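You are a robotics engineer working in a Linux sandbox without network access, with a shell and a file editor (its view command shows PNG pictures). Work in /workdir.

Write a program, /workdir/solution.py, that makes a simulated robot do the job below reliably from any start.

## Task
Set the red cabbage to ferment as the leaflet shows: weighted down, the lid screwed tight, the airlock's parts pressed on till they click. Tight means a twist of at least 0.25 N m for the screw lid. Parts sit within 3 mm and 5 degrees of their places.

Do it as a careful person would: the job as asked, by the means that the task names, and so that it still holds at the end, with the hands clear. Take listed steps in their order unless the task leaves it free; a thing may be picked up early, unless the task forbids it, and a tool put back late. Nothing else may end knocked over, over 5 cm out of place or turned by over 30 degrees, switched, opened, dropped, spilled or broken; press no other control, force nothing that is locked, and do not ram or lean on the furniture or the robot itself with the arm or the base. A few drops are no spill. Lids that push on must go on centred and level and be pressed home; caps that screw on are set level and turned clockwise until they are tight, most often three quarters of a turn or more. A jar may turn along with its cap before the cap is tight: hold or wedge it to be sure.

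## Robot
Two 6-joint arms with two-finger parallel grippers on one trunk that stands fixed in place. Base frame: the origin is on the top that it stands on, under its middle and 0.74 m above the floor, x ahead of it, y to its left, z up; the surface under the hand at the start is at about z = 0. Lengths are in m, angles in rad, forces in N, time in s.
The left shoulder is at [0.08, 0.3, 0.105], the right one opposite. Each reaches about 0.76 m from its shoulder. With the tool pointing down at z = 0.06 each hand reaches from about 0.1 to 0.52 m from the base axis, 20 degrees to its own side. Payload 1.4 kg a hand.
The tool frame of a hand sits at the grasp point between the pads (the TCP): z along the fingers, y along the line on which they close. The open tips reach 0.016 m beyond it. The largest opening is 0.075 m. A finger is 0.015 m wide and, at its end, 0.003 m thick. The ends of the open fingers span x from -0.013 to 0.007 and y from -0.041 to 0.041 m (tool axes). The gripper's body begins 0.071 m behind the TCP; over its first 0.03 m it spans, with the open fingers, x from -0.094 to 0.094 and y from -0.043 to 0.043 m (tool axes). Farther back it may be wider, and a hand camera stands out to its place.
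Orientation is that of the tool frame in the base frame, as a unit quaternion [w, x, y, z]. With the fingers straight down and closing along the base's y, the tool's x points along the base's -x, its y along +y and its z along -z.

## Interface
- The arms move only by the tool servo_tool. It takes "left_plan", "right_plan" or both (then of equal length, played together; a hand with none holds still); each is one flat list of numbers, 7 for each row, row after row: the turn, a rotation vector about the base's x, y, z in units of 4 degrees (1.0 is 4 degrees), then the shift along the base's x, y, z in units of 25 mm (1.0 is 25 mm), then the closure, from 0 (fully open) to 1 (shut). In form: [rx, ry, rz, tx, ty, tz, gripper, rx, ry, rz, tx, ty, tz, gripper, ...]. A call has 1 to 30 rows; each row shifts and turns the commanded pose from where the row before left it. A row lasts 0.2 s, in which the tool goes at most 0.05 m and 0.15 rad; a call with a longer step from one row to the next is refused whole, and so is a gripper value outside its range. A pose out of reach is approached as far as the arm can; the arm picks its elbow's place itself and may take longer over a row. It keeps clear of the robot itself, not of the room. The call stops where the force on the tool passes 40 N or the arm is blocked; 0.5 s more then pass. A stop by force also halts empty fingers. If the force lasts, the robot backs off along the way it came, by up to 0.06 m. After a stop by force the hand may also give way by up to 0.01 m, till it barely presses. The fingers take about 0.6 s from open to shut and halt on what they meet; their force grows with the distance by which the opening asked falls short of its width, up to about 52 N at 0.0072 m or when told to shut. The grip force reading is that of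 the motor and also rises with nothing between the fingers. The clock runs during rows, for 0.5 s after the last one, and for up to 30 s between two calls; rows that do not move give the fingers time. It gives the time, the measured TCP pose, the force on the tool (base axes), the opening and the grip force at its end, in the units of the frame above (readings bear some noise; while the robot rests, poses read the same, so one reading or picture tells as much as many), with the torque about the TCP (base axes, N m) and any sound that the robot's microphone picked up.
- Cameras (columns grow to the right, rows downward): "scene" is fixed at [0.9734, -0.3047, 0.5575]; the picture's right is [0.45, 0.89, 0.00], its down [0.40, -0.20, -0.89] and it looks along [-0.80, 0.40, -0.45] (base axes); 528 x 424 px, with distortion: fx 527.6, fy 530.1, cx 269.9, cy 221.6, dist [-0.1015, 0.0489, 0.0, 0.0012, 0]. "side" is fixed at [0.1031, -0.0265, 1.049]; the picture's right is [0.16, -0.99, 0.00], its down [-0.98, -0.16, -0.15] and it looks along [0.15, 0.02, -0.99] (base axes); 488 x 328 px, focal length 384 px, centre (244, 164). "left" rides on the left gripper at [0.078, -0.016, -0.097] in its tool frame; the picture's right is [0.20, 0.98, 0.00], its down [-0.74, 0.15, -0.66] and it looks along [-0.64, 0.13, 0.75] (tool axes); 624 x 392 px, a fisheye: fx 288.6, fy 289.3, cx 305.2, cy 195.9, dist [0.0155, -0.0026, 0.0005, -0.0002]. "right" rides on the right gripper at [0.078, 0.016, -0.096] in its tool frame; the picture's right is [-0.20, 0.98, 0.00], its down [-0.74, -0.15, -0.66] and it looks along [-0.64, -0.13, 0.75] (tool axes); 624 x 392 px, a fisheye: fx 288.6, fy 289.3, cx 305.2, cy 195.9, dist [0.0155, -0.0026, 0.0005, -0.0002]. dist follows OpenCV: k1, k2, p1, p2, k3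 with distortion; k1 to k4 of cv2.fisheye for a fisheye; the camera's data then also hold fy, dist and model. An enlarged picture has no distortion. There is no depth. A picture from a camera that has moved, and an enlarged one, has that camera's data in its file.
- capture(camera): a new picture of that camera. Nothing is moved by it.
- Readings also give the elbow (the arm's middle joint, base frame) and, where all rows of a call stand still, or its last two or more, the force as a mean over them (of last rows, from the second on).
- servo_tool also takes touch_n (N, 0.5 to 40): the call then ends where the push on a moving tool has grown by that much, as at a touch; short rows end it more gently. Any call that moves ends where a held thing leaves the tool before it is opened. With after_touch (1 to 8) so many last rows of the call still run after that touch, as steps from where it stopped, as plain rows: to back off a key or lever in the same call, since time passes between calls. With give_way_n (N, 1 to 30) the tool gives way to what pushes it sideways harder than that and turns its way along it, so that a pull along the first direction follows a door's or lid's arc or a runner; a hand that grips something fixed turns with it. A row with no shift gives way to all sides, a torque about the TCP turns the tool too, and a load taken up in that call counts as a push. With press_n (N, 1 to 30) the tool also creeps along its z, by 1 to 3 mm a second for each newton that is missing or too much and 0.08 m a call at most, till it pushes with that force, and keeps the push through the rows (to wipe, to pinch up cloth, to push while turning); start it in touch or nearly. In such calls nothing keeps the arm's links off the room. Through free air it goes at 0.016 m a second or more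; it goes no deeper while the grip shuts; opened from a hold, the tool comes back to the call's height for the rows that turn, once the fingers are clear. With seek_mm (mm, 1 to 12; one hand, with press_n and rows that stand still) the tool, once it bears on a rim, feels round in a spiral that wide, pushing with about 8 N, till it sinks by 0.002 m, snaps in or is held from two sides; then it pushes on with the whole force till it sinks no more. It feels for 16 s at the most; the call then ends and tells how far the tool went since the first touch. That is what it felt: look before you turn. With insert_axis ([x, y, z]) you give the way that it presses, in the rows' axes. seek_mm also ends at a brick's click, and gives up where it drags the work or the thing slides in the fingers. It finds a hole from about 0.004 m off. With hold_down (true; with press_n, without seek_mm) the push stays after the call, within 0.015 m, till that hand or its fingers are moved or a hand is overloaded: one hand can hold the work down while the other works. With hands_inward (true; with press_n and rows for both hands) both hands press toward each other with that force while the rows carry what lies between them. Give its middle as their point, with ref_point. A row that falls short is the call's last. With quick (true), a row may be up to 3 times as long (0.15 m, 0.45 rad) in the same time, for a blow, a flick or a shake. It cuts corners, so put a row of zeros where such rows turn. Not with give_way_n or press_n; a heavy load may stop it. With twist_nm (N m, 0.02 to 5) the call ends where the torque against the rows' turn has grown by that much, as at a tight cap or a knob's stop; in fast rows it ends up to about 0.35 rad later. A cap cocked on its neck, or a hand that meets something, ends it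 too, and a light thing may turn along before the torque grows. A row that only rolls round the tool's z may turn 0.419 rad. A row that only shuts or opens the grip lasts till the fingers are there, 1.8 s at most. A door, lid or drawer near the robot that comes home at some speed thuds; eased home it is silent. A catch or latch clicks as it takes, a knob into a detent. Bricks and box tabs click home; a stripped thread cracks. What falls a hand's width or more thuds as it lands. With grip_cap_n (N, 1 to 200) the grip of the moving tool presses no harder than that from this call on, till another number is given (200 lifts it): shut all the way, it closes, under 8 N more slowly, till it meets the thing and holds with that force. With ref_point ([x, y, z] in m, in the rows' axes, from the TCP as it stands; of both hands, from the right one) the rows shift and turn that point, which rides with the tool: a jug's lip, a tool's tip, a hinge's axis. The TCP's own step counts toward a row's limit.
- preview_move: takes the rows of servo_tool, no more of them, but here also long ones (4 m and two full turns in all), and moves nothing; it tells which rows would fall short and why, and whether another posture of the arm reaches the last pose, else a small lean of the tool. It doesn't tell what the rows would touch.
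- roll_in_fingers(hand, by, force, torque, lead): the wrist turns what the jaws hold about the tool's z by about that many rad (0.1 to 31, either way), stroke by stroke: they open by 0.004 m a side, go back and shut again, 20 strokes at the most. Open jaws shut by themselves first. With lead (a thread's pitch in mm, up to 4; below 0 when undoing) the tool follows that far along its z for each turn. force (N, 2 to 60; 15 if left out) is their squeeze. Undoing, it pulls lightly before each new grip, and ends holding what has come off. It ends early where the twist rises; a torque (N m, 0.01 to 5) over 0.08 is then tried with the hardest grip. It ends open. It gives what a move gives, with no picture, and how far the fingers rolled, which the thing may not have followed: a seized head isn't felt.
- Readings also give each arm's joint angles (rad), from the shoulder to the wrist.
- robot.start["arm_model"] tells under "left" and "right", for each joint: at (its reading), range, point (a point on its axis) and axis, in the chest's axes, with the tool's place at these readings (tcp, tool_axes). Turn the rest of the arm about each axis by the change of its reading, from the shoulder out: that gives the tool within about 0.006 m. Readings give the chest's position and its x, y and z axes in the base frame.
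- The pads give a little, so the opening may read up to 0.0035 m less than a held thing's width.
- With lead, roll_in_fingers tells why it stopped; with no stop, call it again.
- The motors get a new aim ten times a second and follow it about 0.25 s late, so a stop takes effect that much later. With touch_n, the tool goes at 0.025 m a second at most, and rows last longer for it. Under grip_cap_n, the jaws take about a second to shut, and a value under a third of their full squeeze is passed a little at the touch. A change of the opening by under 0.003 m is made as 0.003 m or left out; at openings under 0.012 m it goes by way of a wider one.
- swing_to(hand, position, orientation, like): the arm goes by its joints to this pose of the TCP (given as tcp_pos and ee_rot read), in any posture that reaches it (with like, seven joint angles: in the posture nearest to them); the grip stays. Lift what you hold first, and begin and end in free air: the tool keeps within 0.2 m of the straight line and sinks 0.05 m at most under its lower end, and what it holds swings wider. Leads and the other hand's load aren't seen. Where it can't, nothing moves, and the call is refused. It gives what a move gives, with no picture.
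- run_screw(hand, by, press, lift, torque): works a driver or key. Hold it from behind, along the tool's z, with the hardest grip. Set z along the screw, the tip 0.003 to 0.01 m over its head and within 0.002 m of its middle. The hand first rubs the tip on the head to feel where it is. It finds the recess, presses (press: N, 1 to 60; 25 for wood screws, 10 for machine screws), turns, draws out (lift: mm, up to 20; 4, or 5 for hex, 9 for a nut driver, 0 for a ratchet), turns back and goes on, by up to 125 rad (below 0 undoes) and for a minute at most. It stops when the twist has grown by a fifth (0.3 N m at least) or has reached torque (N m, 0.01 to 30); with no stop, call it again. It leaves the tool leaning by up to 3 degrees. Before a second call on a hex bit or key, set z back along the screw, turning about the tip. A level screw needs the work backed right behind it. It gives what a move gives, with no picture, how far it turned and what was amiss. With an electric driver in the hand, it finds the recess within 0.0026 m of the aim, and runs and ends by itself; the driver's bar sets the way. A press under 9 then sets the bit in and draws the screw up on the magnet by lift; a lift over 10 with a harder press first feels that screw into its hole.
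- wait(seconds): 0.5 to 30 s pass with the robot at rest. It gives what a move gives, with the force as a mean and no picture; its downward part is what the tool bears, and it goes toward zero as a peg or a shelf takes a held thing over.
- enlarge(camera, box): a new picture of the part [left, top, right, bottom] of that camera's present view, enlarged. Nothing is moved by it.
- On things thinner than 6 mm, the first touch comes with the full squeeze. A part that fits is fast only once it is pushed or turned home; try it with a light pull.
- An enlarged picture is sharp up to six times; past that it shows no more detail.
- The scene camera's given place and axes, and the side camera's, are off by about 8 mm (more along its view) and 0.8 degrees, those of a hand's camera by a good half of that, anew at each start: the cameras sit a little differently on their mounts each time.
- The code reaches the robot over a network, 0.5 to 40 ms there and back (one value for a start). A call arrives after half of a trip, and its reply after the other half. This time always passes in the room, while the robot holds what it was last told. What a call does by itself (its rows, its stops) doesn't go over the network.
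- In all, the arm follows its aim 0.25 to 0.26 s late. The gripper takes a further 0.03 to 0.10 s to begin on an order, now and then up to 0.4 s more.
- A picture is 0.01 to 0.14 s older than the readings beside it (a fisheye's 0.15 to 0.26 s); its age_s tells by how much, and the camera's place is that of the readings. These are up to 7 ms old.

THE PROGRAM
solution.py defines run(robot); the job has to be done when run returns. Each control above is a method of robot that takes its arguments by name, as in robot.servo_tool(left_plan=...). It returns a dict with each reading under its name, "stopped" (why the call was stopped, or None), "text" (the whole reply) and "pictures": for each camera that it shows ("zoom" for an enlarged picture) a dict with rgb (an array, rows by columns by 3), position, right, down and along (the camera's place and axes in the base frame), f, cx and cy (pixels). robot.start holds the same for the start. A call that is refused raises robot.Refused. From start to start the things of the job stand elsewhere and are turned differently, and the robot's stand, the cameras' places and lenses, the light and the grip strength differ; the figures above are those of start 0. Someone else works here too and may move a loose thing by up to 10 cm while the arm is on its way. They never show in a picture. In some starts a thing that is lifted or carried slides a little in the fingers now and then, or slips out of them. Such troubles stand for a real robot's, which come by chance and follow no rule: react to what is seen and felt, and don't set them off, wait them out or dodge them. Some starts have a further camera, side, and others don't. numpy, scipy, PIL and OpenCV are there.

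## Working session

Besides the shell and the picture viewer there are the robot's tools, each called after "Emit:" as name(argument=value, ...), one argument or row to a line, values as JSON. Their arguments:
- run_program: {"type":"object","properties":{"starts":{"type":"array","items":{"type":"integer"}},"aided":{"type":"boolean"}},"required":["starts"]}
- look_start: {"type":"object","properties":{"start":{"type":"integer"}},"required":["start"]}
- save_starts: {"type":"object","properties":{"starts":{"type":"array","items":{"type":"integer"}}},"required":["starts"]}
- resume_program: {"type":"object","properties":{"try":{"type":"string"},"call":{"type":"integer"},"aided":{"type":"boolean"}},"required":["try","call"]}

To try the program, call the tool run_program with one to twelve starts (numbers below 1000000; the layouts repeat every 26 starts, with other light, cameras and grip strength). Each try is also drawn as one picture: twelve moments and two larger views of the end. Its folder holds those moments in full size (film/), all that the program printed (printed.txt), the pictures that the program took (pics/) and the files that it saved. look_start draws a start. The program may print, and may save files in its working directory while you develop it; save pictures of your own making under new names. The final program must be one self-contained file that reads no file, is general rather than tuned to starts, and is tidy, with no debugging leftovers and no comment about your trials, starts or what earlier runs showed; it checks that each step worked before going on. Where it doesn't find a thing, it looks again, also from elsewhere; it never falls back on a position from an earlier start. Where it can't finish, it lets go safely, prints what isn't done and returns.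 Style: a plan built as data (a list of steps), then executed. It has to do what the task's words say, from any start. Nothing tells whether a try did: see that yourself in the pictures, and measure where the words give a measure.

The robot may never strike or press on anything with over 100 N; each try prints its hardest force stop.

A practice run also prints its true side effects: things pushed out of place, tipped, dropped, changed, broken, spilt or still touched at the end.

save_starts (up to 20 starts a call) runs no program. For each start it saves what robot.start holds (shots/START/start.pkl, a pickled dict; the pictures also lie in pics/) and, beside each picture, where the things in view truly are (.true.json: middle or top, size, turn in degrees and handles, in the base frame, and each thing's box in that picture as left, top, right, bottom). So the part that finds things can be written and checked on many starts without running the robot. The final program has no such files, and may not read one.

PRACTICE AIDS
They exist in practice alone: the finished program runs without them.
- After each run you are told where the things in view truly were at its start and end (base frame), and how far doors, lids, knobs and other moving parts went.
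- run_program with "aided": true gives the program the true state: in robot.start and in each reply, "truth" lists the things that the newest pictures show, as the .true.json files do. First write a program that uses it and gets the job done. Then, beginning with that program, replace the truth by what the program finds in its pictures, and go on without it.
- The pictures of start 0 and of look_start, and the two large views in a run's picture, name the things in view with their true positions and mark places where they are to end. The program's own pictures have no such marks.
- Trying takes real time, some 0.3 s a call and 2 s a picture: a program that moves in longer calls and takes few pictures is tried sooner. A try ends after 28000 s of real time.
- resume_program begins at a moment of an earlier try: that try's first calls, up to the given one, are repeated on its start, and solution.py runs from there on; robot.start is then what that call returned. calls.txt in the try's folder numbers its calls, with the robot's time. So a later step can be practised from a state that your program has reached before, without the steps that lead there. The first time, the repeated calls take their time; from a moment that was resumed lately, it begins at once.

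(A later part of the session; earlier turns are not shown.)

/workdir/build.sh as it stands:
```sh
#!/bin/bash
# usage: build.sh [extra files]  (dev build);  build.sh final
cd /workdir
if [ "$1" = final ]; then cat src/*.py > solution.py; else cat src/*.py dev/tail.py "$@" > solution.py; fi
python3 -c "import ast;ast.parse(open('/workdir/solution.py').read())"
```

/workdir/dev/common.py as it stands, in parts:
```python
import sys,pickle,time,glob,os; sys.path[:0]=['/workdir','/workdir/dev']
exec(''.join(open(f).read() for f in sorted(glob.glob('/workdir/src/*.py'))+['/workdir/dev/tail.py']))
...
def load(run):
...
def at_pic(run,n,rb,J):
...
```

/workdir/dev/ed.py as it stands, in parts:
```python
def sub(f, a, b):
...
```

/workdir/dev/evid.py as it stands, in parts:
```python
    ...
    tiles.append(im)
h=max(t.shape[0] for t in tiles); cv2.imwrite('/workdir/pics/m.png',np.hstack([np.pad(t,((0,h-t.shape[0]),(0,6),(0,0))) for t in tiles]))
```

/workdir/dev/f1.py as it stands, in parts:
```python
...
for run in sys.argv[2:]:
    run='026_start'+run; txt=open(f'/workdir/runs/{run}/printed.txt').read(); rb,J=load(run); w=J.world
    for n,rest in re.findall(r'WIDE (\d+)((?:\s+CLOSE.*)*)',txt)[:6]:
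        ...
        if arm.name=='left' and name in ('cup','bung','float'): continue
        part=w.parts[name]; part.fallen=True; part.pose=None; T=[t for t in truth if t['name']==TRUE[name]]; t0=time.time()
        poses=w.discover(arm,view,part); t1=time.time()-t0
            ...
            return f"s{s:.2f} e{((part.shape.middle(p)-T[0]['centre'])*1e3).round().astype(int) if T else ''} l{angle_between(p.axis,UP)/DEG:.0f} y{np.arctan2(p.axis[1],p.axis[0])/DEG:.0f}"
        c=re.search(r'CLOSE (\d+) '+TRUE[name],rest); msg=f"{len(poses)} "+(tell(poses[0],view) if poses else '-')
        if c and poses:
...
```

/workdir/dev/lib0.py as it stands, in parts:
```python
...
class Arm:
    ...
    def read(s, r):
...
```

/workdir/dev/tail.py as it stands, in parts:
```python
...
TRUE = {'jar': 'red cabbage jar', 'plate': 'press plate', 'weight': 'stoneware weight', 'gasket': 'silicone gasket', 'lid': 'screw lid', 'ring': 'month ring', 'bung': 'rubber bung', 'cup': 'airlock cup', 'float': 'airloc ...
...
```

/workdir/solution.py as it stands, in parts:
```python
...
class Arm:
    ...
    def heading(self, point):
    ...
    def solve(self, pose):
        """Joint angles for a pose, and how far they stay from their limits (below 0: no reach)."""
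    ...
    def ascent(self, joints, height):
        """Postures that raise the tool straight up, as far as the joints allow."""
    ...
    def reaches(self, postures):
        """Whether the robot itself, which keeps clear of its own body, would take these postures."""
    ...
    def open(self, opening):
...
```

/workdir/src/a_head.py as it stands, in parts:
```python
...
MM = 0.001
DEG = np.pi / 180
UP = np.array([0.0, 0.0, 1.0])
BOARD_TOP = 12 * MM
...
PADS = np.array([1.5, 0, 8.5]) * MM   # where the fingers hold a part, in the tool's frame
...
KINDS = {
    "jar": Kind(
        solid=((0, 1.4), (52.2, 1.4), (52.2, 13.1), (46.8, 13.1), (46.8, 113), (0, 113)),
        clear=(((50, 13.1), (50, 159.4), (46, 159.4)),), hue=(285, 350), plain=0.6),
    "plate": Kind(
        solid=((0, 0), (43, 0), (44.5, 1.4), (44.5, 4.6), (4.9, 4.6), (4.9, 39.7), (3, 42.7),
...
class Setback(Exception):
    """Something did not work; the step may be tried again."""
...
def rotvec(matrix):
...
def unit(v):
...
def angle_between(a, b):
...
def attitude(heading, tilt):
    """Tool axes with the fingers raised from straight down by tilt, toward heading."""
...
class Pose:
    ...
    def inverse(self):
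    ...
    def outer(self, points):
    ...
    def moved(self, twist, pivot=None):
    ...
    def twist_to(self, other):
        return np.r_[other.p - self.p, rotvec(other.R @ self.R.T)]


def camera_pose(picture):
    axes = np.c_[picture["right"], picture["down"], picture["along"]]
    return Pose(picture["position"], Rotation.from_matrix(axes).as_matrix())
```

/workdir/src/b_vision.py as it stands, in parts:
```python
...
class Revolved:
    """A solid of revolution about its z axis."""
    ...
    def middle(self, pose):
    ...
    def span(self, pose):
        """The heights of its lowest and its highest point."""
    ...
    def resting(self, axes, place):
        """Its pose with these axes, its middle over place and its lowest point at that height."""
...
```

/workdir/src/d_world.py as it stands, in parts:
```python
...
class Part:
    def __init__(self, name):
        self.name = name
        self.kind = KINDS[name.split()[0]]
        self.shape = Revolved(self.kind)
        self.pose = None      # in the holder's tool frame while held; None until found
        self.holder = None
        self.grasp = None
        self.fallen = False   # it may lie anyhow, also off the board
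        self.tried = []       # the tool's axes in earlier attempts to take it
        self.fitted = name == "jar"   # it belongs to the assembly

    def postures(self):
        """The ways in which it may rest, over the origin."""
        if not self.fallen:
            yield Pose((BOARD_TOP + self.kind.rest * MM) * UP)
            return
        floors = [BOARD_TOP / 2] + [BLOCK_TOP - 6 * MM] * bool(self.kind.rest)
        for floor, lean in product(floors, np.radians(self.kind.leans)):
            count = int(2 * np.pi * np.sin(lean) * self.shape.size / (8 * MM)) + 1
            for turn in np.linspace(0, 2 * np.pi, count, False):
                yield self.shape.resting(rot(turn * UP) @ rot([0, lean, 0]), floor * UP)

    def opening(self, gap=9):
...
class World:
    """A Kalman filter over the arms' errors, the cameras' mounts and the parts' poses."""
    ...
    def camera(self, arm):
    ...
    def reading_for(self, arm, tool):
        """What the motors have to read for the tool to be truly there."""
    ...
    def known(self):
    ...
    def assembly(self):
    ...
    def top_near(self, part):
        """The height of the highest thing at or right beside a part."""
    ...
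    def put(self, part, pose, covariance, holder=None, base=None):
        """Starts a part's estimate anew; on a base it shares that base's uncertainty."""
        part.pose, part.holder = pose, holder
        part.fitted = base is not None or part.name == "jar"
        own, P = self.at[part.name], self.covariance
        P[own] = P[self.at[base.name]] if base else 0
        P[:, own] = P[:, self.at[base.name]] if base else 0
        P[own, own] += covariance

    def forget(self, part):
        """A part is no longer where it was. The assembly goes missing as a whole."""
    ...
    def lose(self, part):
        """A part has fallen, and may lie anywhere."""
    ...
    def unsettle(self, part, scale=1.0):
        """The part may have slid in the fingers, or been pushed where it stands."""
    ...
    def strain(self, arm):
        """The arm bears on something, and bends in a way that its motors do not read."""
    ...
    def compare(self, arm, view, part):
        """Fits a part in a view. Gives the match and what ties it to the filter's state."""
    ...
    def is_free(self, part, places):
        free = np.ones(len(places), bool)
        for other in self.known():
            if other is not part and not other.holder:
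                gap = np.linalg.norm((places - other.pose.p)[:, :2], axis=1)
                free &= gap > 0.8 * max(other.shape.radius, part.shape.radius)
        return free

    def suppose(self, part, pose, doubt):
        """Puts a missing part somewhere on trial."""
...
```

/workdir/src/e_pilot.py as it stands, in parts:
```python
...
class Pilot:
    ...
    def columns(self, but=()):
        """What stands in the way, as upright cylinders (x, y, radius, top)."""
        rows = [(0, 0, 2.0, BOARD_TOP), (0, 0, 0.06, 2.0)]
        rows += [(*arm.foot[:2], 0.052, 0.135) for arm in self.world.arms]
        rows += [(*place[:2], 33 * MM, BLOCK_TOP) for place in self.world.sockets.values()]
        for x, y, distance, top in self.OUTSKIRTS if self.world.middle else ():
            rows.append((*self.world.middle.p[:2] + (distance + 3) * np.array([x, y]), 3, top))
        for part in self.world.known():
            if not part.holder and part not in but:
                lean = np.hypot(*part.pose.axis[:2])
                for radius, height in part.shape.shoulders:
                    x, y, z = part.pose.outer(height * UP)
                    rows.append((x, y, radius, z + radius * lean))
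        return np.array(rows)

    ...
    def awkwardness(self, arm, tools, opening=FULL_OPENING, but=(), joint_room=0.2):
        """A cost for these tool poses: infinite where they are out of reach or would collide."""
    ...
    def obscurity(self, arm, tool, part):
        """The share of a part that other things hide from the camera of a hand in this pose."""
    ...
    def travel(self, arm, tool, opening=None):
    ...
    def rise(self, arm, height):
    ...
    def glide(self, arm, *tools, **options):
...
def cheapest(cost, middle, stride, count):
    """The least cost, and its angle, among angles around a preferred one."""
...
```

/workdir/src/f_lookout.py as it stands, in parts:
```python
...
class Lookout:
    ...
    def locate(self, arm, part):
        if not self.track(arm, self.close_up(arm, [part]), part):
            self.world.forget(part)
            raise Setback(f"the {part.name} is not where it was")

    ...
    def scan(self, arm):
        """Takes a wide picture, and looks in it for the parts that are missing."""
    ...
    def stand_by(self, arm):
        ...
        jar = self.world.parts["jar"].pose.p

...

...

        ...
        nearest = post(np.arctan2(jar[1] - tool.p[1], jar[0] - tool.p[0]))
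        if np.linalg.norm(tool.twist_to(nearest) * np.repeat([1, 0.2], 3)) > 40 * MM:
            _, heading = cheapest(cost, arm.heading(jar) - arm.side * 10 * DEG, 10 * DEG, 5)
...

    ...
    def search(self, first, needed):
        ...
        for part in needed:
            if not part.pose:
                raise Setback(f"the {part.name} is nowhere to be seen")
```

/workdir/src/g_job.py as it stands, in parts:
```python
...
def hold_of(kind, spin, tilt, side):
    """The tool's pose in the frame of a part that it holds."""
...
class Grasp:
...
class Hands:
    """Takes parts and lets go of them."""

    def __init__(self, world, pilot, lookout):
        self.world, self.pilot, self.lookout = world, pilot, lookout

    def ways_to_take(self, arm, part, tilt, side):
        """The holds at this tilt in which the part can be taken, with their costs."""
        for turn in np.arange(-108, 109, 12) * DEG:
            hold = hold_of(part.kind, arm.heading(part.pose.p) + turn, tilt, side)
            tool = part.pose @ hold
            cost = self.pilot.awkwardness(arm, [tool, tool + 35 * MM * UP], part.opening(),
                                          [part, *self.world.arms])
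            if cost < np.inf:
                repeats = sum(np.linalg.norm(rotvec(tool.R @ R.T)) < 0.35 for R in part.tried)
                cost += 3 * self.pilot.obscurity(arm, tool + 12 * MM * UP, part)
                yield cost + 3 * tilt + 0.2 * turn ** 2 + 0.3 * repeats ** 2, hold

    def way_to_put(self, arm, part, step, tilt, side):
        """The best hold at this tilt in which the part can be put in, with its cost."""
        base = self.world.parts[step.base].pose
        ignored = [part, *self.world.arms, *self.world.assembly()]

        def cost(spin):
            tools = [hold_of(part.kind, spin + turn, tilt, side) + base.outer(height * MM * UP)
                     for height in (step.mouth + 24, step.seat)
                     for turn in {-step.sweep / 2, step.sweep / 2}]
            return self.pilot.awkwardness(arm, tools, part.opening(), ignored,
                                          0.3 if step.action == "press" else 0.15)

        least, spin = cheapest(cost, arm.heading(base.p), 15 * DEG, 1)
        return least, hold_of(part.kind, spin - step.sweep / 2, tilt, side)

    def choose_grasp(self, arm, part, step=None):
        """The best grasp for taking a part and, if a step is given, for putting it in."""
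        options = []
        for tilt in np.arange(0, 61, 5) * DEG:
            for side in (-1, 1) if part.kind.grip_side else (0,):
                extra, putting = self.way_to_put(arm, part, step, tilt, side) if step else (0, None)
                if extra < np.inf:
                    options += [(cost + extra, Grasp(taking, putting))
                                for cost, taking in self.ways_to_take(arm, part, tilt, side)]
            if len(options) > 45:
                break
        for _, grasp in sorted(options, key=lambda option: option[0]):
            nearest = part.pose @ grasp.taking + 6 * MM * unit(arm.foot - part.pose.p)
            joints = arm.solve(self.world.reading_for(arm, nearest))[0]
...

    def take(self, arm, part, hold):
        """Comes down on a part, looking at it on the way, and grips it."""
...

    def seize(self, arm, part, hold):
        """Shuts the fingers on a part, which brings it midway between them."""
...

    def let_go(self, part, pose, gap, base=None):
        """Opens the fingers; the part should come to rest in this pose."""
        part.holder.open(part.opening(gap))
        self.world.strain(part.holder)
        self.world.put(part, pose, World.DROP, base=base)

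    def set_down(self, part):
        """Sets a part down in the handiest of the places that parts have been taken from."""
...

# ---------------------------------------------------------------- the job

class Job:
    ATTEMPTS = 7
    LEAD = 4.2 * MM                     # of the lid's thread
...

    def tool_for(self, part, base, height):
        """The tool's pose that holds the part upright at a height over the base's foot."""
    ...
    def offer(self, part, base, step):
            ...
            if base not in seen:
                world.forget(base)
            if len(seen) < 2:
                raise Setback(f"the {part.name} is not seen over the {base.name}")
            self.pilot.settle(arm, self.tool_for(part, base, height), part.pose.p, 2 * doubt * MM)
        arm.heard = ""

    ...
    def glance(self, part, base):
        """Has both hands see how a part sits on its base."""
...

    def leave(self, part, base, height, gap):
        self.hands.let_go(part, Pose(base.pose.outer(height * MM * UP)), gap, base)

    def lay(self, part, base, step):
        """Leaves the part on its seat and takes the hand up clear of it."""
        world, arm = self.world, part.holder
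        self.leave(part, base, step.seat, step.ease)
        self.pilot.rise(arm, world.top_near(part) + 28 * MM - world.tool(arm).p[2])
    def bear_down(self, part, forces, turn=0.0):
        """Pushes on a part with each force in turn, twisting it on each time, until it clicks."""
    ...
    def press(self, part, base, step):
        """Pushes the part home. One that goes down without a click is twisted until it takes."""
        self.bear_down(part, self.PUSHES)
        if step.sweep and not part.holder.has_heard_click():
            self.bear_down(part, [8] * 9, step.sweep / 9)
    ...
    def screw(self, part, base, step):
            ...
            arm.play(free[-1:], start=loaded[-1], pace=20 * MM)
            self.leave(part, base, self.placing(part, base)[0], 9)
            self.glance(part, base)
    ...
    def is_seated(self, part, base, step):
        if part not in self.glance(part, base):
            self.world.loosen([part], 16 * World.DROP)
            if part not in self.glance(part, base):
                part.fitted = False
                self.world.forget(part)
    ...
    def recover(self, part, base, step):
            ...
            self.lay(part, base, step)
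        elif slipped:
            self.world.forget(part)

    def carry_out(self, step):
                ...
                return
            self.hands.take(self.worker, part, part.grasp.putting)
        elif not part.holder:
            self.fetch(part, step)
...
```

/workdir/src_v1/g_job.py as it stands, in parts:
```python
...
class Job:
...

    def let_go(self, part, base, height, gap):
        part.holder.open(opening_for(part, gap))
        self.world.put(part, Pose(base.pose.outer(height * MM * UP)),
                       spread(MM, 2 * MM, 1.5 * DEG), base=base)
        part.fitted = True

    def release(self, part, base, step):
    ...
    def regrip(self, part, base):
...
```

```bash
cd /workdir && cat dev/ed.py && cat dev/common.py && cat sm.sh lg.sh tl.sh && cat > /tmp/e1.py <<'EOF'
import sys; sys.path.append('/workdir/dev'); from ed import sub
G='/workdir/src/g_job.py'
s=open(G).read()
a=s.index('    def ways_to_take'); b=s.index('    def take(self')
s=s[:a]+'''    def ways_to_take(self, arm, part, tilt, side):
        """The holds at this tilt in which the part can be taken, with their costs."""
        across = attitude(arm.heading(part.pose.p), 0)[:, 1]
        lowest = part.shape.span(part.pose)[0] + 8 * MM
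        for spin in np.arange(0, 360, 12) * DEG:
            tool = part.pose @ hold_of(part.kind, spin, tilt, side)
            tool += max(0, lowest - tool.outer(PADS)[2]) * UP
            turn, lean = angle_between(tool.R[:, 1], across), angle_between(tool.axis, -UP)
            if turn > 112 * DEG or lean > 63 * DEG:
                continue
            cost = self.pilot.awkwardness(arm, [tool, tool + 35 * MM * UP], part.opening(),
                                          [part, *self.world.arms])
            if cost < np.inf:
                repeats = sum(np.linalg.norm(rotvec(tool.R @ R.T)) < 0.35 for R in part.tried)
                cost += 3 * self.pilot.obscurity(arm, tool + 12 * MM * UP, part)
                cost += 3 * abs(tilt) + 3 * abs(tool.R[2, 1]) + 0.2 * turn ** 2 + 0.3 * repeats ** 2
                yield cost, part.pose.inverse() @ tool

    def way_to_put(self, arm, part, step, tilt, side):
        """The best hold at this tilt in which the part can be put in, with its cost."""
        base = self.world.parts[step.base].pose
        ignored = [part, *self.world.arms, *self.world.assembly()]
        sweep = step.sweep if tilt < self.FIRM_TILT else 0

        def cost(spin):
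            tools = [hold_of(part.kind, spin + turn, tilt, side) + base.outer(height * MM * UP)
                     for height in (step.mouth + 24, step.seat) for turn in {-sweep / 2, sweep / 2}]
            return self.pilot.awkwardness(arm, tools, part.opening(), ignored,
                                          0.3 if step.action == "press" else 0.15)

        least, spin = cheapest(cost, arm.heading(base.p), 15 * DEG, 1)
        return least, hold_of(part.kind, spin - sweep / 2, tilt, side)

    def choose_grasp(self, arm, part, step=None):
        """The best grasp for taking a part and, if a step is given, for putting it in."""
        tilts = sorted(np.arange(-180, 180, 10) * DEG, key=abs)
        if step:
            tilts = np.arange(0, 72 * DEG if part.fallen else self.FIRM_TILT, 5 * DEG)
        options = []
        for tilt in tilts:
            for side in (-1, 1) if part.kind.grip_side else (0,):
                extra, putting = self.way_to_put(arm, part, step, tilt, side) if step else (0, None)
                if extra < np.inf and part.fitted:
                    options.append((3 * tilt + extra, Grasp(putting, putting)))
                elif extra < np.inf:
                    options += [(cost + extra, Grasp(taking, putting))
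                                for cost, taking in self.ways_to_take(arm, part, tilt, side)]
            if len(options) > 45:
                break
        for _, grasp in sorted(options, key=lambda option: option[0]):
            nearest = part.pose @ grasp.taking + 6 * MM * unit(arm.foot - part.pose.p)
            joints = arm.solve(self.world.reading_for(arm, nearest))[0]
            if arm.reaches(arm.ascent(joints, nearest.p[2] + 40 * MM)[::-1]):
                return grasp
        return None

    def pick_up(self, arm, part, grasp):
        place = part.pose.p
        self.take(arm, part, grasp)
        if not part.fallen and not part.kind.rest:
            self.world.cleared.append(place)
        self.pilot.rise(arm, (40 if part.kind.rest else 15) * MM)

'''+s[b:]
a=s.index('    def take(self'); b=s.index('    def seize(self')
s=s[:a]+'''    def take(self, arm, part, grasp):
        """Comes down on a part, looking at it on the way, and grips it."""
        part.grasp, hold = grasp, grasp.taking
        hover = self.world.top_near(part) + 30 * MM - (part.pose @ hold).outer(PADS)[2]
        part.tried.append((part.pose @ hold).R)
        self.pilot.travel(arm, part.pose @ hold + hover * UP, part.opening())
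        for heights in ((hover, 12 * MM), (12 * MM, MM)):
            expected = part.pose @ hold
            self.world.unsettle(part)
            self.lookout.locate(arm, part)
            if expected.distance(part.pose @ hold, lever=60 * MM) > 12 * MM:
                raise Setback(f"the {part.name} has moved")
            tools = [part.pose @ hold + height * UP for height in heights]
            self.pilot.glide(arm, *tools, pace=10 * MM, rest=1)
        self.seize(arm, part, hold)

'''+s[b:]
a=s.index('    def set_down(self'); b=s.index('# ---------------------------------------------------------------- the job')
s=s[:a]+'''    def ways_to_set_down(self, arm, part):
        """Poses for a held part in the cleared places, each with the cost of taking it from there."""
        for place, turn, tilt in product(self.world.cleared, np.arange(-100, 101, 20) * DEG,
                                         np.arange(-40, 61, 5) * DEG):
            axes = attitude(arm.heading(place) + turn, tilt) @ part.pose.R
            across = attitude(arm.heading(place), 0)[:, 1]
            handy = [UP] if 0 in part.kind.leans else [across, -across]
            cost = 6 * min(angle_between(axes[:, 2], axis) for axis in handy) + 0.2 * turn ** 2
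            cost += 10 * abs(np.linalg.norm(place - arm.foot) - 0.28)
            yield cost, part.shape.resting(axes, place)

    def set_down(self, part):
        """Sets a part down where and how it is easiest to take again."""
        arm, least, pose = part.holder, np.inf, None
        for cost, option in sorted(self.ways_to_set_down(arm, part), key=lambda way: way[0]):
            if cost < least:
                tool = option @ part.pose.inverse()
                cost += self.pilot.awkwardness(arm, [tool + 3 * MM * UP, tool + 40 * MM * UP])
            if cost < least:
                least, pose = cost, option
        if not pose:
            raise Setback(f"there is no place to set the {part.name} down")
        tool = pose @ part.pose.inverse()
        self.pilot.travel(arm, tool + 40 * MM * UP)
        self.pilot.glide(arm, tool + 40 * MM * UP, tool + 3 * MM * UP, pace=8 * MM, rest=1)
        arm.open(part.opening())
        part.fallen = angle_between(pose.axis, UP) > 20 * DEG
        upright = Pose([*part.shape.middle(pose)[:2], BOARD_TOP])
        self.world.suppose(part, pose if part.fallen else upright, 3 * MM)
        self.pilot.rise(arm, 30 * MM)


'''+s[b:]
open(G,'w').write(s)
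sub(G,'''    """Takes parts and lets go of them."""
''','''    """Takes parts and lets go of them."""
    FIRM_TILT = 57 * DEG   # held more from the side, a part cannot be pushed home
''')
sub(G,'''    def let_go(self, part, pose, gap, base=None):
        """Opens the fingers; the part should come to rest in this pose."""
        part.holder.open(part.opening(gap))
        self.world.strain(part.holder)
        self.world.put(part, pose, World.DROP, base=base)
''','''    def let_go(self, part, base, height, gap):
        """Opens the fingers; the part should come to rest this high over its base's foot."""
        part.holder.open(part.opening(gap))
        self.world.strain(part.holder)
        self.world.put(part, Pose(base.pose.outer(height * MM * UP)), World.DROP, base=base)
''')
sub(G,'''    def leave(self, part, base, height, gap):
        self.hands.let_go(part, Pose(base.pose.outer(height * MM * UP)), gap, base)

''','')
sub(G,'self.leave(part, base, step.seat, step.ease)','self.hands.let_go(part, base, step.seat, step.ease)')
sub(G,'self.leave(part, base, self.placing','self.hands.let_go(part, base, self.placing')
sub(G,'ATTEMPTS = 7','ATTEMPTS = 12')
sub(G,'''                world.forget(base)
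            if len(seen) < 2:''','''                world.forget(base)
            elif part not in seen:
                self.hands.set_down(part)
                world.lose(part)
            if len(seen) < 2:''')
sub(G,'''        self.bear_down(part, self.PUSHES)
''','''        if angle_between(part.grasp.putting.axis, -UP) > Hands.FIRM_TILT:
            raise Setback(f"the {part.name} has to be gripped anew")
        self.bear_down(part, self.PUSHES)
''')
sub(G,'''            if part not in self.glance(part, base):
                part.fitted = False
                self.world.forget(part)
                raise''','''            seen = self.glance(part, base)
            if not seen:
                self.world.forget(base)
            elif part not in seen:
                self.world.lose(part)
            if part not in seen:
                raise''')
sub(G,'''        elif slipped:
            self.world.forget(part)''','''        elif slipped:
            self.world.lose(part)''')
sub(G,'''            self.hands.take(self.worker, part, part.grasp.putting)
''','''            self.regrip(part, step)
''')
sub(G,'''    def tool_for(self''','''    def regrip(self, part, step):
        """Takes hold of a part that is in its base already."""
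        grasp = self.hands.choose_grasp(self.worker, part, step)
        if not grasp:
            raise Setback(f"the hand does not reach the {part.name}")
        self.hands.take(self.worker, part, grasp)

    def tool_for(self''')
A='/workdir/src/a_head.py'
sub(A,'''rotvec(other.R @ self.R.T)]
''','''rotvec(other.R @ self.R.T)]

    def distance(self, other, lever):
        """How far off another pose is; a turn counts as the way that it makes at this lever."""
        return np.linalg.norm(self.twist_to(other) * np.repeat([1, lever], 3))
''')
F='/workdir/src/f_lookout.py'
sub(F,'np.linalg.norm(tool.twist_to(nearest) * np.repeat([1, 0.2], 3)) > 40 * MM','tool.distance(nearest, lever=0.2) > 40 * MM')
sub(F,'''            self.world.forget(part)
            raise Setback(f"the {part.name} is not where it was")''','''            place = part.shape.middle(part.pose)
            self.world.forget(part)
            if part.fallen:
                self.scan(arm)
                part.mirages += [] if part.pose else [place]
            raise Setback(f"the {part.name} is not where it was")''')
sub(F,'''            if not part.pose:
                raise''','''            if not part.pose:
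                part.fallen = not part.fitted
                raise''')
D='/workdir/src/d_world.py'
sub(D,'''        self.tried = []  ''','''        self.mirages = []     # places where it only seemed to lie
        self.tried = []  ''')
sub(D,'''        if not self.fallen:
            yield Pose((BOARD_TOP + self.kind.rest * MM) * UP)
            return
''','''        if self.kind.rest or not self.fallen:
            yield Pose((BOARD_TOP + self.kind.rest * MM) * UP)
        if not self.fallen:
            return
''')
sub(D,'''        free = np.ones(len(places), bool)
''','''        """Whether the part may lie in these places. What shows beyond the board is the leaflet."""
        free = places[:, 0] < (self.middle.p[0] + 0.16 if self.middle else np.inf)
        for mirage in part.mirages:
            free &= np.linalg.norm((places - mirage)[:, :2], axis=1) > 15 * MM
''')
sub(D,'''        part.fitted = base is not None or part.name == "jar"
''','''        part.fitted = base is not None or part.name == "jar"
        part.fallen &= holder is None
''')
E='/workdir/src/e_pilot.py'
sub(E,'''        rows = [(0, 0, 2.0, BOARD_TOP), (0, 0, 0.06, 2.0)]
''','''        fallen = [part.shape.span(part.pose)[0] for part in self.world.known() if part.fallen]
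        rows = [(0, 0, 2.0, min([BOARD_TOP, *fallen])), (0, 0, 0.06, 2.0)]
''')
EOF
python3 /tmp/e1.py && ./build.sh final && python3 -m pyflakes solution.py 2>&1 | head
```

```text
def sub(f, a, b):
    f = '/workdir/src/' + f if '/' not in f else f
    s = open(f).read(); assert s.count(a) == 1, (f, a, s.count(a)); open(f, 'w').write(s.replace(a, b))
import sys,pickle,time,glob,os; sys.path[:0]=['/workdir','/workdir/dev']
exec(''.join(open(f).read() for f in sorted(glob.glob('/workdir/src/*.py'))+['/workdir/dev/tail.py']))
class Rb:
    Refused=KeyError
    def preview_move(s,**k): return dict(text="")
def load(run):
    rb=Rb(); rb.start=pickle.load(open(f'/workdir/runs/{run}/first.pkl','rb')); return rb,Job(rb)
def at_pic(run,n,rb,J):
    snap,hand,arms,pic,truth=pickle.load(open(f'/workdir/runs/{run}/pic_%03d.pkl'%n,'rb')); restore(J,snap)
    for a in J.world.arms:
        p,R,a.joints,a.opening=arms[a.name]; a.reading=Pose(p,R)
    return [a for a in J.world.arms if a.name==hand][0],View(pic),pic,truth
def plot(series,w=380,h=380,lim=None):
    im=np.full((h,w,3),255,np.uint8); cv2.line(im,(w//2,0),(w//2,h),(200,)*3); cv2.line(im,(0,h//2),(w,h//2),(200,)*3); cv2.line(im,(0,h),(w,0),(200,)*3)
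    for (x,y),c in series:
        for a,b in zip(x,y): cv2.circle(im,(int(w/2+a/lim*w/2),int(h/2-b/lim*h/2)),2,c,-1)
    return im
def at_state(run,n):
    rb,J=load(run); restore(J,open(f'/workdir/runs/{run}/state_%03d.pkl'%n,'rb').read())
    rep=[r for k,name,_,r in pickle.load(open(f'/workdir/runs/{run}/calls.pkl','rb')) if k<=n and name=='servo_tool']
    for a in J.world.arms:
        if rep: a.note(rep[-1])
    return J
def explain(J,arm,postures,opening,ends=None):
    cols=J.pilot.columns(); G=J.pilot.gaps(arm,postures,opening); n=len(cols)+1
    for i in np.argsort(G.min(0))[:5]:
        nm='self' if i==0 else f"{['fingers','hand','forearm','load'][(i-1)//n]} vs "+('partner' if (i-1)%n==n-1 else str(cols[(i-1)%n]*1e3))
        print('   ',nm,(G[:,i]*1e3).round().astype(int)[[0,G[:,i].argmin(),-1]],'at',G[:,i].argmin(),'/',len(G))
def routes(J,arm,tool,opening):
    goal=J.world.reading_for(arm,tool); ends=[arm.within_limits(arm.solve(p)[0]) for p in (arm.reading,goal)]
    print('from',arm.reading.p*1e3,'to',goal.p*1e3,'rooms',[round(arm.solve(p)[1],2) for p in (arm.reading,goal)])
    for h in (0,.12,.3):
        rise,fall=(arm.ascent(j,min(max(arm.reading.p[2],goal.p[2])+h,.38)) for j in ends)
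        route=rise[:-1]+list(np.linspace(rise[-1],fall[-1],20))+fall[-2::-1]; print(' h',h,len(rise),len(fall)); explain(J,arm,route,opening)
#!/bin/bash
# summary of setbacks per run prefix
for d in /workdir/runs/$1*; do echo -n "--- $(basename $d) $(grep -E '^  #[0-9]+ t' $d/printed.txt | tail -1 | cut -c1-17) "; awk '{ if (match($0,/[#@][0-9]+/)) n=substr($0,RSTART+1,RLENGTH-1)+0; if ($0 ~ /^== carry_out/) printf "%s@%d ", substr($5,1,4), n; if ($0 ~ /SETBACK in carry_out/) {sub(/!! SETBACK in carry_out /,""); print "\n   !!" n, $0}; if ($0 ~ /heard: (thud|crack)/) printf "[THUD%d] ", n; if ($0 ~ /Error|Not done|Refused|^Done|could not withdraw/) print $0 }' $d/printed.txt | cut -c1-220; done
#!/bin/bash
# lg.sh run from to [grep]
awk -v a=$2 -v b=$3 '{ if (match($0,/[#@][0-9]+/)) n=substr($0,RSTART+1,RLENGTH-1)+0; if (n>=a && n<=b) print }' /workdir/runs/$1/printed.txt | grep -E "${4:-.}" | sed 's/  */ /g; s/\[ /[/g; s/ \]/]/g; s/truetilt/tt/; s/ t[0-9]*\/[0-9]*//; s/ T\[[^]]*\]//; s/\[.stops so far[^]]*\]//; s/ yaw.*//; s/tw\[[^]]*\]\[[^]]*\]//; s/..head pan.*//' | grep -v 'every row is in' | cut -c1-${W:-260}
#!/bin/bash
grep -E '^  #|^   T|Error|SETB' /workdir/runs/$1/printed.txt | sed -E "s/ t[0-9]+\/[0-9]+//; s/T\[[^]]*\]//; s/ r\[[^]]*\]//; s/  */ /g; s/, 'stops so far[^']*'//; s/\['stops so far[^']*'\]//" | awk '/^ T/{printf "%s", $0; next}{printf "\n%s", $0}' | sed -E "s/[(')]//g; s/0\.([0-9]{3})/\1/g; s/,//g" | cut -c1-${W:-200}
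python3.13: No module named pyflakes
```

```bash
cd /workdir && grep -n "taken_from\|self.leave\|def regrip\|def ways_to_set_down\|mirages\|FIRM_TILT\|def distance" src/*.py; ./build.sh final && python3 -c "
import importlib.util,sys
sp=importlib.util.spec_from_file_location('s','/workdir/solution.py'); m=importlib.util.module_from_spec(sp); sys.modules['s']=m; sp.loader.exec_module(m); print('ok', len(open('/workdir/solution.py').readlines()))"; ls runs | tail -25 | tr '\n' ' '
```

```text
src/a_head.py:186:    def distance(self, other, lever):
src/d_world.py:12:        self.mirages = []     # places where it only seemed to lie
src/d_world.py:265:        for mirage in part.mirages:
src/f_lookout.py:37:                part.mirages += [] if part.pose else [place]
src/g_job.py:18:    FIRM_TILT = 57 * DEG   # held more from the side, a part cannot be pushed home
src/g_job.py:45:        sweep = step.sweep if tilt < self.FIRM_TILT else 0
src/g_job.py:60:            tilts = np.arange(0, 72 * DEG if part.fallen else self.FIRM_TILT, 5 * DEG)
src/g_job.py:121:    def ways_to_set_down(self, arm, part):
src/g_job.py:182:    def regrip(self, part, step):
src/g_job.py:272:        if angle_between(part.grasp.putting.axis, -UP) > Hands.FIRM_TILT:
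ok 1661
022_start21 023_start21 024_start15 025_start28 025_start29 025_start34 025_start36 025_start37 025_start38 025_start41 025_start44 025_start47 025_start48 026_start0 026_start1 026_start11 026_start12 026_start2 026_start3 026_start4 026_start5 026_start6 026_start7 026_start8 026_start9 
```

```bash
cd /workdir && cat > /tmp/e2.py <<'EOF'
import sys; sys.path.append('/workdir/dev'); from ed import sub
sub('g_job.py','''        place = part.pose.p
        self.take(arm, part, grasp)
        if not part.fallen and not part.kind.rest:
            self.world.cleared.append(place)
''','''        cleared = [] if part.fallen or part.kind.rest else [part.pose.p]
        self.take(arm, part, grasp)
        self.world.cleared += cleared
''')
EOF
python3 /tmp/e2.py; cd dev; export OMP_NUM_THREADS=1; sed -i "s/T=\[t for t in truth if t\['name'\]==TRUE\[name\]\]/T=[t for t in truth if t['name']==TRUE[name.split()[0]]]/; s/+TRUE\[name\],rest/+TRUE[name.split()[0]],rest/" f1.py; (timeout 560 python3 f1.py cup 0 1 2 3 4 5 > /tmp/f_a.txt 2>&1 &) ; timeout 560 python3 f1.py cup 6 7 8 9 11 12 > /tmp/f_b.txt 2>&1; sleep 5; cat /tmp/f_a.txt /tmp/f_b.txt
```

```text
0 167 cup T90 out 19s 0 -
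0 174 cup T90 in 22s 0 -
0 182 cup T90 out 19s 0 -
1 171 cup T90 out 19s 0 -
1 180 cup T90 in 21s 0 -
1 189 cup T90 out 18s 1 s0.37 e[ 8 305 42] l95 y3
2 174 cup T91 out 19s 0 -
2 181 cup T91 out 22s 0 -
2 188 cup T91 in 20s 0 -
3 246 cup T90 in 16s 0 -
3 255 cup T90 in 20s 4 s0.57 e[ 0 -10 4] l90 y-21 => s0.41 e[ 2 -6 1] l90 y-20
3 264 cup T90 in 17s 0 -
4 189 cup T180 in 19s 1 s0.62 e[ 28 290 45] l150 y66 => -
4 196 cup T180 in 24s 0 -
4 205 cup T180 out 23s 0 -
5 174 cup T90 out 24s 2 s0.53 e[ 9 3 -15] l124 y30
5 182 cup T90 out 26s 0 -
6 280 cup T90 in 19s 0 -
6 289 cup T90 in 21s 0 -
6 298 cup T90 in 19s 0 -
7 173 cup T90 out 19s 1 s0.53 e[106 392 49] l160 y115
7 180 cup T90 in 20s 0 -
7 188 cup T90 out 18s 0 -
8 204 cup T90 in 16s 1 s0.42 e[ 0 -1 -2] l89 y49 => s0.45 e[-2 -2 1] l90 y49
8 213 cup T90 in 19s 1 s0.42 e[ 0 -1 -5] l89 y50 => s0.44 e[-2 -4 1] l90 y49
8 222 cup T90 out 17s 0 -
9 158 cup T90 out 20s 0 -
9 165 cup T90 out 22s 0 -
9 173 cup T90 in 19s 1 s0.43 e[ 2 5 -3] l89 y71 => -
11 169 cup T90 in 17s 3 s0.50 e[-112 183 22] l100 y168 => s0.46 e[ 2 1 -2] l90 y40
11 176 cup T90 out 21s 0 -
11 183 cup T90 in 19s 0 -
12 198 cup T90 in 21s 0 -
12 207 cup T90 in 22s 0 -
12 215 cup T90 in 22s 0 -
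```

```bash
cd /workdir/dev && cat > f2.py <<'EOF'
from common import *
import re
name=sys.argv[1]; tiles=[]
for run in sys.argv[3:]:
    run='026_start'+run; txt=open(f'/workdir/runs/{run}/printed.txt').read(); rb,J=load(run); w=J.world
    for n in re.findall(r'CLOSE (\d+) '+TRUE[name],txt)[:int(sys.argv[2])]:
        arm,view,pic,truth=at_pic(run,int(n),rb,J); T=[t for t in truth if t['name']==TRUE[name]]
        im=cv2.resize(np.ascontiguousarray(pic['rgb'][::-1,::-1,::-1]),(330,330),interpolation=cv2.INTER_AREA); cv2.putText(im,f"{run[9:]}#{n} {arm.name[0]}",(4,14),0,.45,(0,0,255)); tiles.append(im)
        print(run,n,T and (np.array(T[0]['centre'])*1e3,T[0]['tilt'],T[0].get('yaw')),pic['rgb'].shape)
while len(tiles)%4: tiles.append(0*tiles[0])
cv2.imwrite('/workdir/pics/m.png',np.vstack([np.hstack(tiles[i:i+4]) for i in range(0,len(tiles),4)]))
EOF
python3 f2.py cup 1 0 1 2 3 4 5 6 7 8 9 11 12
```

```text
026_start0 176 (array([ 122., -248.,   17.]), 90, -38.0) (624, 624, 3)
026_start1 182 (array([ 177., -316.,   17.]), 90, -30.0) (624, 624, 3)
026_start2 190 (array([489., -90.,  29.]), 91, -37.0) (624, 624, 3)
026_start3 249 (array([ 288., -129.,   29.]), 90, -109.0) (624, 624, 3)
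026_start4 190 (array([ 252., -280.,   37.]), 180, 84.0) (624, 624, 3)
026_start5 192 (array([ 430., -137.,   29.]), 90, 131.0) (624, 624, 3)
026_start6 283 (array([ 283., -211.,   29.]), 90, 25.0) (624, 624, 3)
026_start7 181 (array([ 168., -376.,   17.]), 90, 169.0) (624, 624, 3)
026_start8 205 (array([ 310., -243.,   29.]), 90, -40.0) (624, 624, 3)
026_start9 170 (array([330., -40.,  29.]), 90, -19.0) (624, 624, 3)
026_start11 170 (array([ 394., -131.,   29.]), 90, 129.0) (624, 624, 3)
026_start12 201 (array([ 242., -160.,   29.]), 90, -14.0) (624, 624, 3)
```

View /workdir/pics/m.png

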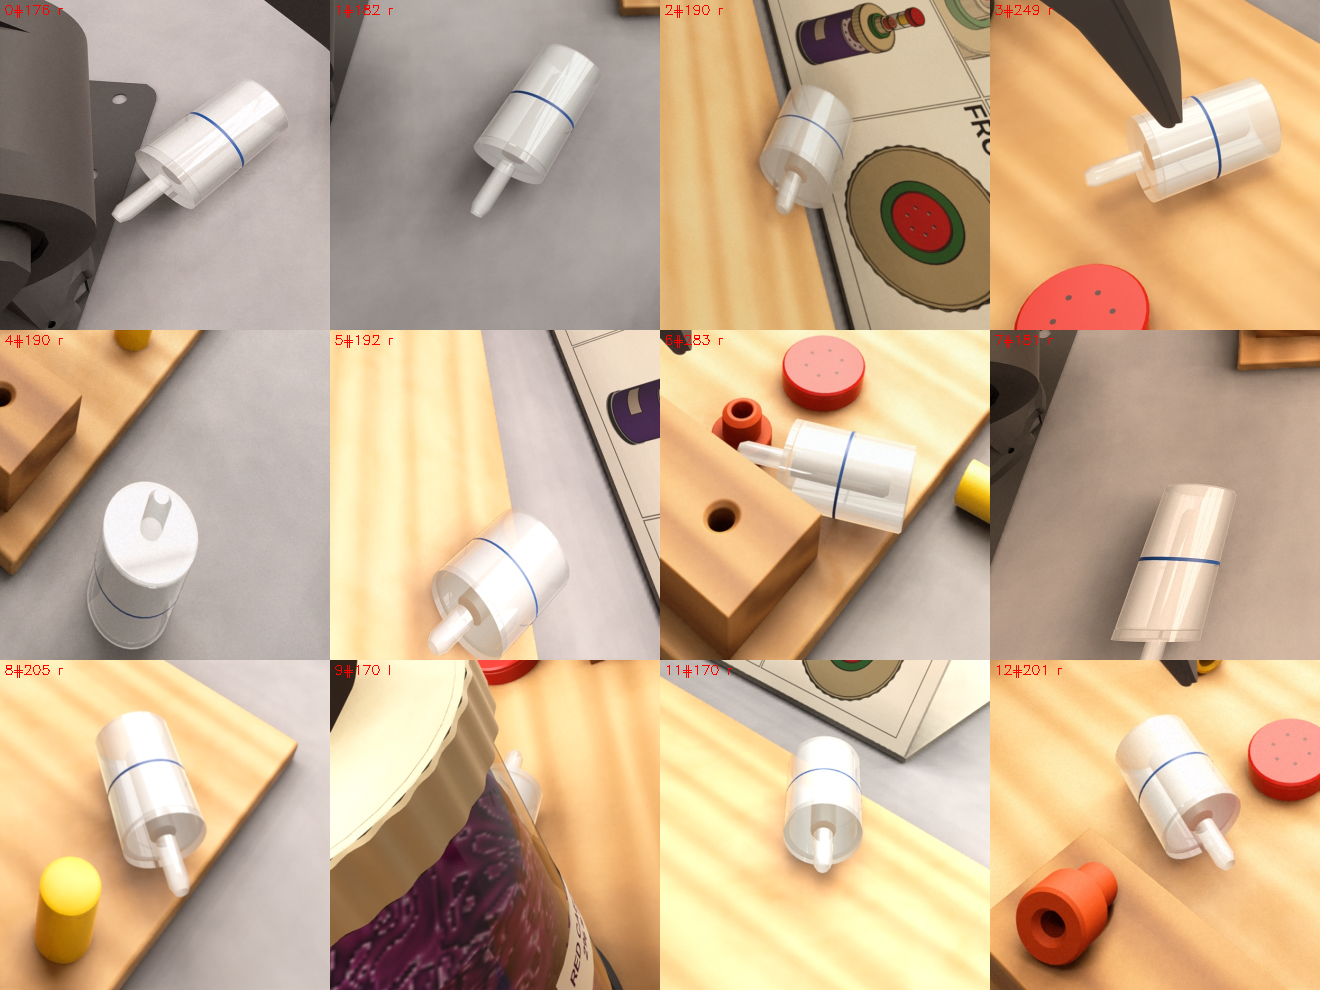

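```bash
cd /workdir/dev && cat > f3.py <<'EOF'
# support of cup models on the pictures of a full run
from common import *
from dataclasses import replace
import re
K=KINDS['cup']
M={'old':K,
 'opaque':replace(K,solid=((0,0),(3,0),(4.4,2),(4.4,21.2),(17,21.2),(17,24.2),(17,45),(17,46.1),(17,72.2),(16.1,73),(14.7,72.6),(14.7,24.2),(5.5,24.2),(5.5,63.3),(4,65.1),(0,65.1)),clear=()),
 'plain':replace(K,solid=((0,0),(3,0),(4.4,2),(4.4,21.2),(17,21.2),(17,45),(17,46.1),(17,72.6),(14.7,72.6),(14.7,24.2),(5.5,24.2),(5.5,64.3),(0,65.1)),clear=()),
}
for run in sys.argv[1:]:
    run='025_start'+run; txt=open(f'/workdir/runs/{run}/printed.txt').read(); rb,J=load(run); w=J.world; out={k:[] for k in M}
    ns=sorted({int(n) for n in re.findall(r'@(\d+) . cup',txt)})
    for n in ns:
        arm,view,pic,truth=at_pic(run,n,rb,J); part=w.parts['cup']
        if not part.pose: continue
        w.unsettle(part)
        for k,kind in M.items():
            part.shape=Revolved(kind); m=w.compare(arm,view,part)[0]; seen=(w.camera(arm).inverse()@w.pose(part)).moved(m.twist)
            if k=='old': ref=seen
            out[k].append('%.2f/%.1f'%(m.support,np.linalg.norm(seen.p-ref.p)*1e3))
    print(run); [print('  %-7s'%k,' '.join(x[1:] for x in v)) for k,v in out.items()]
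EOF
export OMP_NUM_THREADS=1; python3 f3.py 28 34 36 37 44 47
```

```text
025_start28
  old     .58/0.0 .61/0.0 .60/0.0 .50/0.0 .57/0.0 .54/0.0 .53/0.0 .51/0.0 .53/0.0 .47/0.0 .52/0.0 .57/0.0 .64/0.0 .58/0.0 .58/0.0 .59/0.0 .61/0.0 .59/0.0 .63/0.0 .59/0.0 .53/0.0 .57/0.0 .62/0.0 .57/0.0 .64/0.0 .55/0.0 .63/0.0 .56/0.0 .68/0.0 .56/0.0 .69/0.0 .54/0.0 .64/0.0 .54/0.0 .59/0.0
  opaque  .72/0.3 .68/2.1 .68/2.3 .65/0.1 .72/0.2 .73/2.1 .77/0.5 .66/0.7 .76/1.0 .63/0.3 .81/0.7 .74/0.3 .82/0.1 .74/0.3 .74/0.1 .74/0.2 .78/0.1 .76/0.3 .83/0.1 .75/0.3 .77/0.1 .74/0.1 .78/0.1 .73/0.3 .78/0.1 .70/0.2 .84/0.2 .71/0.2 .84/0.1 .71/0.3 .86/0.0 .73/0.1 .90/0.2 .73/0.0 .86/0.2
  plain   .60/1.6 .78/3.4 .76/3.4 .55/0.6 .64/0.7 .70/2.0 .78/0.6 .65/0.7 .73/0.8 .64/0.2 .77/0.7 .73/2.0 .71/0.5 .74/2.9 .76/1.5 .70/3.4 .69/0.8 .66/3.5 .70/0.4 .73/1.7 .67/1.0 .69/3.0 .74/1.1 .74/1.4 .68/0.9 .75/0.5 .85/0.2 .64/3.5 .75/0.4 .73/1.4 .72/0.3 .78/0.3 .91/0.2 .78/0.3 .86/0.2
025_start34
  old     .62/0.0 .61/0.0 .62/0.0 .54/0.0 .65/0.0 .38/0.0 .64/0.0 .44/0.0 .65/0.0 .53/0.0 .64/0.0 .56/0.0 .66/0.0 .55/0.0 .63/0.0 .52/0.0 .65/0.0 .48/0.0 .66/0.0 .46/0.0 .66/0.0 .54/0.0 .66/0.0 .50/0.0 .65/0.0 .50/0.0 .60/0.0
  opaque  .73/0.3 .76/0.1 .71/0.1 .73/0.4 .81/0.1 .51/0.2 .82/0.1 .57/0.7 .90/0.1 .72/0.5 .82/0.1 .70/0.4 .82/0.2 .70/0.4 .80/0.1 .66/0.3 .83/0.1 .72/0.1 .84/0.2 .68/0.7 .78/0.1 .73/0.5 .81/0.2 .71/0.8 .88/0.3 .74/0.6 .82/0.5
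  plain   .70/0.8 .65/0.6 .62/0.5 .68/0.4 .65/0.9 .52/1.0 .68/0.8 .53/1.5 .74/0.9 .67/3.4 .75/0.6 .70/4.0 .77/0.7 .63/3.0 .75/0.8 .57/4.5 .76/0.9 .69/2.8 .80/0.5 .73/3.6 .76/0.7 .72/2.8 .75/1.0 .75/0.7 .89/0.3 .76/0.4 .83/0.4
025_start36
  old     .64/0.0 .59/0.0 .60/0.0 .54/0.0 .53/0.0 .47/0.0 .53/0.0 .45/0.0 .55/0.0 .58/0.0 .58/0.0 .61/0.0 .61/0.0 .60/0.0 .57/0.0 .59/0.0 .59/0.0 .58/0.0 .61/0.0 .61/0.0 .64/0.0 .59/0.0 .59/0.0 .55/0.0 .58/0.0 .55/0.0 .54/0.0
  opaque  .77/0.2 .77/0.1 .75/0.1 .69/1.2 .80/0.1 .63/0.7 .81/0.1 .61/0.3 .87/0.1 .75/0.4 .80/0.1 .75/0.4 .83/0.1 .75/0.4 .78/0.2 .79/0.3 .82/0.1 .75/0.3 .82/0.1 .76/0.2 .82/0.1 .75/0.3 .78/0.1 .78/0.5 .90/0.5 .80/0.2 .82/1.0
  plain   .71/1.0 .68/0.5 .59/0.6 .69/1.3 .80/1.4 .66/0.5 .81/1.6 .60/1.5 .87/1.5 .75/2.3 .70/0.6 .73/2.6 .77/1.3 .72/2.5 .73/0.9 .75/2.4 .75/0.7 .76/2.2 .73/0.7 .72/2.6 .75/0.6 .67/2.4 .74/0.9 .88/0.4 .92/0.6 .85/0.2 .83/1.0
025_start37
  old     .58/0.0 .54/0.0 .62/0.0 .49/0.0 .55/0.0 .40/0.0 .56/0.0 .41/0.0 .53/0.0 .54/0.0 .61/0.0 .57/0.0 .62/0.0 .57/0.0 .61/0.0 .57/0.0 .63/0.0 .52/0.0 .63/0.0 .57/0.0 .64/0.0 .52/0.0 .62/0.0 .54/0.0 .63/0.0 .55/0.0 .57/0.0
  opaque  .71/0.3 .70/0.1 .78/0.1 .63/1.6 .81/0.6 .51/0.2 .80/0.6 .54/0.3 .84/0.6 .74/0.2 .79/0.1 .72/0.1 .80/0.2 .74/0.2 .79/0.1 .76/0.2 .83/0.1 .72/0.2 .82/0.1 .73/0.2 .78/0.2 .71/0.1 .76/0.1 .73/0.0 .86/0.3 .74/0.1 .80/1.0
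  plain   .63/1.6 .61/0.8 .67/1.2 .60/1.8 .77/0.8 .48/1.2 .76/0.8 .60/2.1 .80/0.7 .67/2.5 .70/0.6 .73/2.5 .76/1.4 .73/2.1 .74/1.1 .57/3.1 .73/0.2 .70/1.8 .69/0.1 .72/2.1 .72/0.7 .72/1.7 .68/0.8 .76/0.4 .87/0.4 .77/0.2 .82/0.9
025_start44
  old     .64/0.0 .53/0.0 .57/0.0 .54/0.0 .58/0.0 .44/0.0 .54/0.0 .44/0.0 .52/0.0 .57/0.0 .63/0.0 .61/0.0 .62/0.0 .60/0.0 .64/0.0 .60/0.0 .65/0.0 .57/0.0 .62/0.0 .59/0.0 .68/0.0 .58/0.0 .65/0.0 .54/0.0 .64/0.0 .53/0.0 .57/0.0
  opaque  .78/0.2 .67/0.2 .75/0.1 .71/1.3 .82/0.6 .59/0.1 .81/0.7 .53/0.3 .89/0.5 .74/0.2 .88/0.0 .73/0.4 .82/0.2 .74/0.4 .85/0.2 .75/0.4 .91/0.1 .74/0.3 .85/0.0 .73/0.3 .87/0.1 .74/0.4 .87/0.1 .74/0.4 .94/0.3 .73/0.6 .89/0.6
  plain   .68/1.1 .58/0.7 .68/0.7 .69/2.3 .76/0.9 .59/0.9 .76/0.9 .54/2.7 .84/0.6 .73/2.3 .77/0.5 .70/2.9 .83/1.4 .70/2.5 .80/0.7 .65/2.8 .76/0.2 .62/2.4 .73/0.1 .69/2.7 .82/0.6 .71/2.3 .78/0.8 .79/0.1 .95/0.3 .77/0.2 .89/0.6
025_start47
  old     .62/0.0 .67/0.0 .54/0.0 .63/0.0 .47/0.0 .54/0.0 .35/0.0 .53/0.0 .38/0.0 .54/0.0 .50/0.0 .60/0.0 .51/0.0 .62/0.0 .53/0.0 .53/0.0 .53/0.0 .53/0.0 .52/0.0 .58/0.0 .51/0.0 .61/0.0 .51/0.0 .59/0.0 .52/0.0 .57/0.0 .52/0.0 .48/0.0
  opaque  .76/0.2 .72/0.6 .69/0.1 .79/0.1 .61/0.1 .80/0.1 .53/0.3 .77/0.2 .51/0.3 .82/0.3 .70/0.2 .80/0.1 .72/0.3 .78/0.2 .73/0.3 .70/0.2 .77/0.2 .72/0.2 .70/0.1 .76/0.1 .73/0.2 .78/0.1 .73/0.2 .74/0.2 .75/0.2 .80/0.3 .77/0.3 .69/0.6
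  plain   .71/1.0 .78/2.4 .59/0.5 .60/0.9 .59/0.9 .82/1.1 .53/0.6 .81/1.2 .56/0.5 .82/0.7 .60/2.9 .69/0.6 .68/2.7 .73/1.1 .66/2.6 .68/1.0 .63/2.8 .65/0.8 .69/1.7 .67/0.6 .62/2.7 .72/0.6 .60/2.6 .68/0.7 .78/0.2 .83/0.3 .80/0.1 .76/0.6
```

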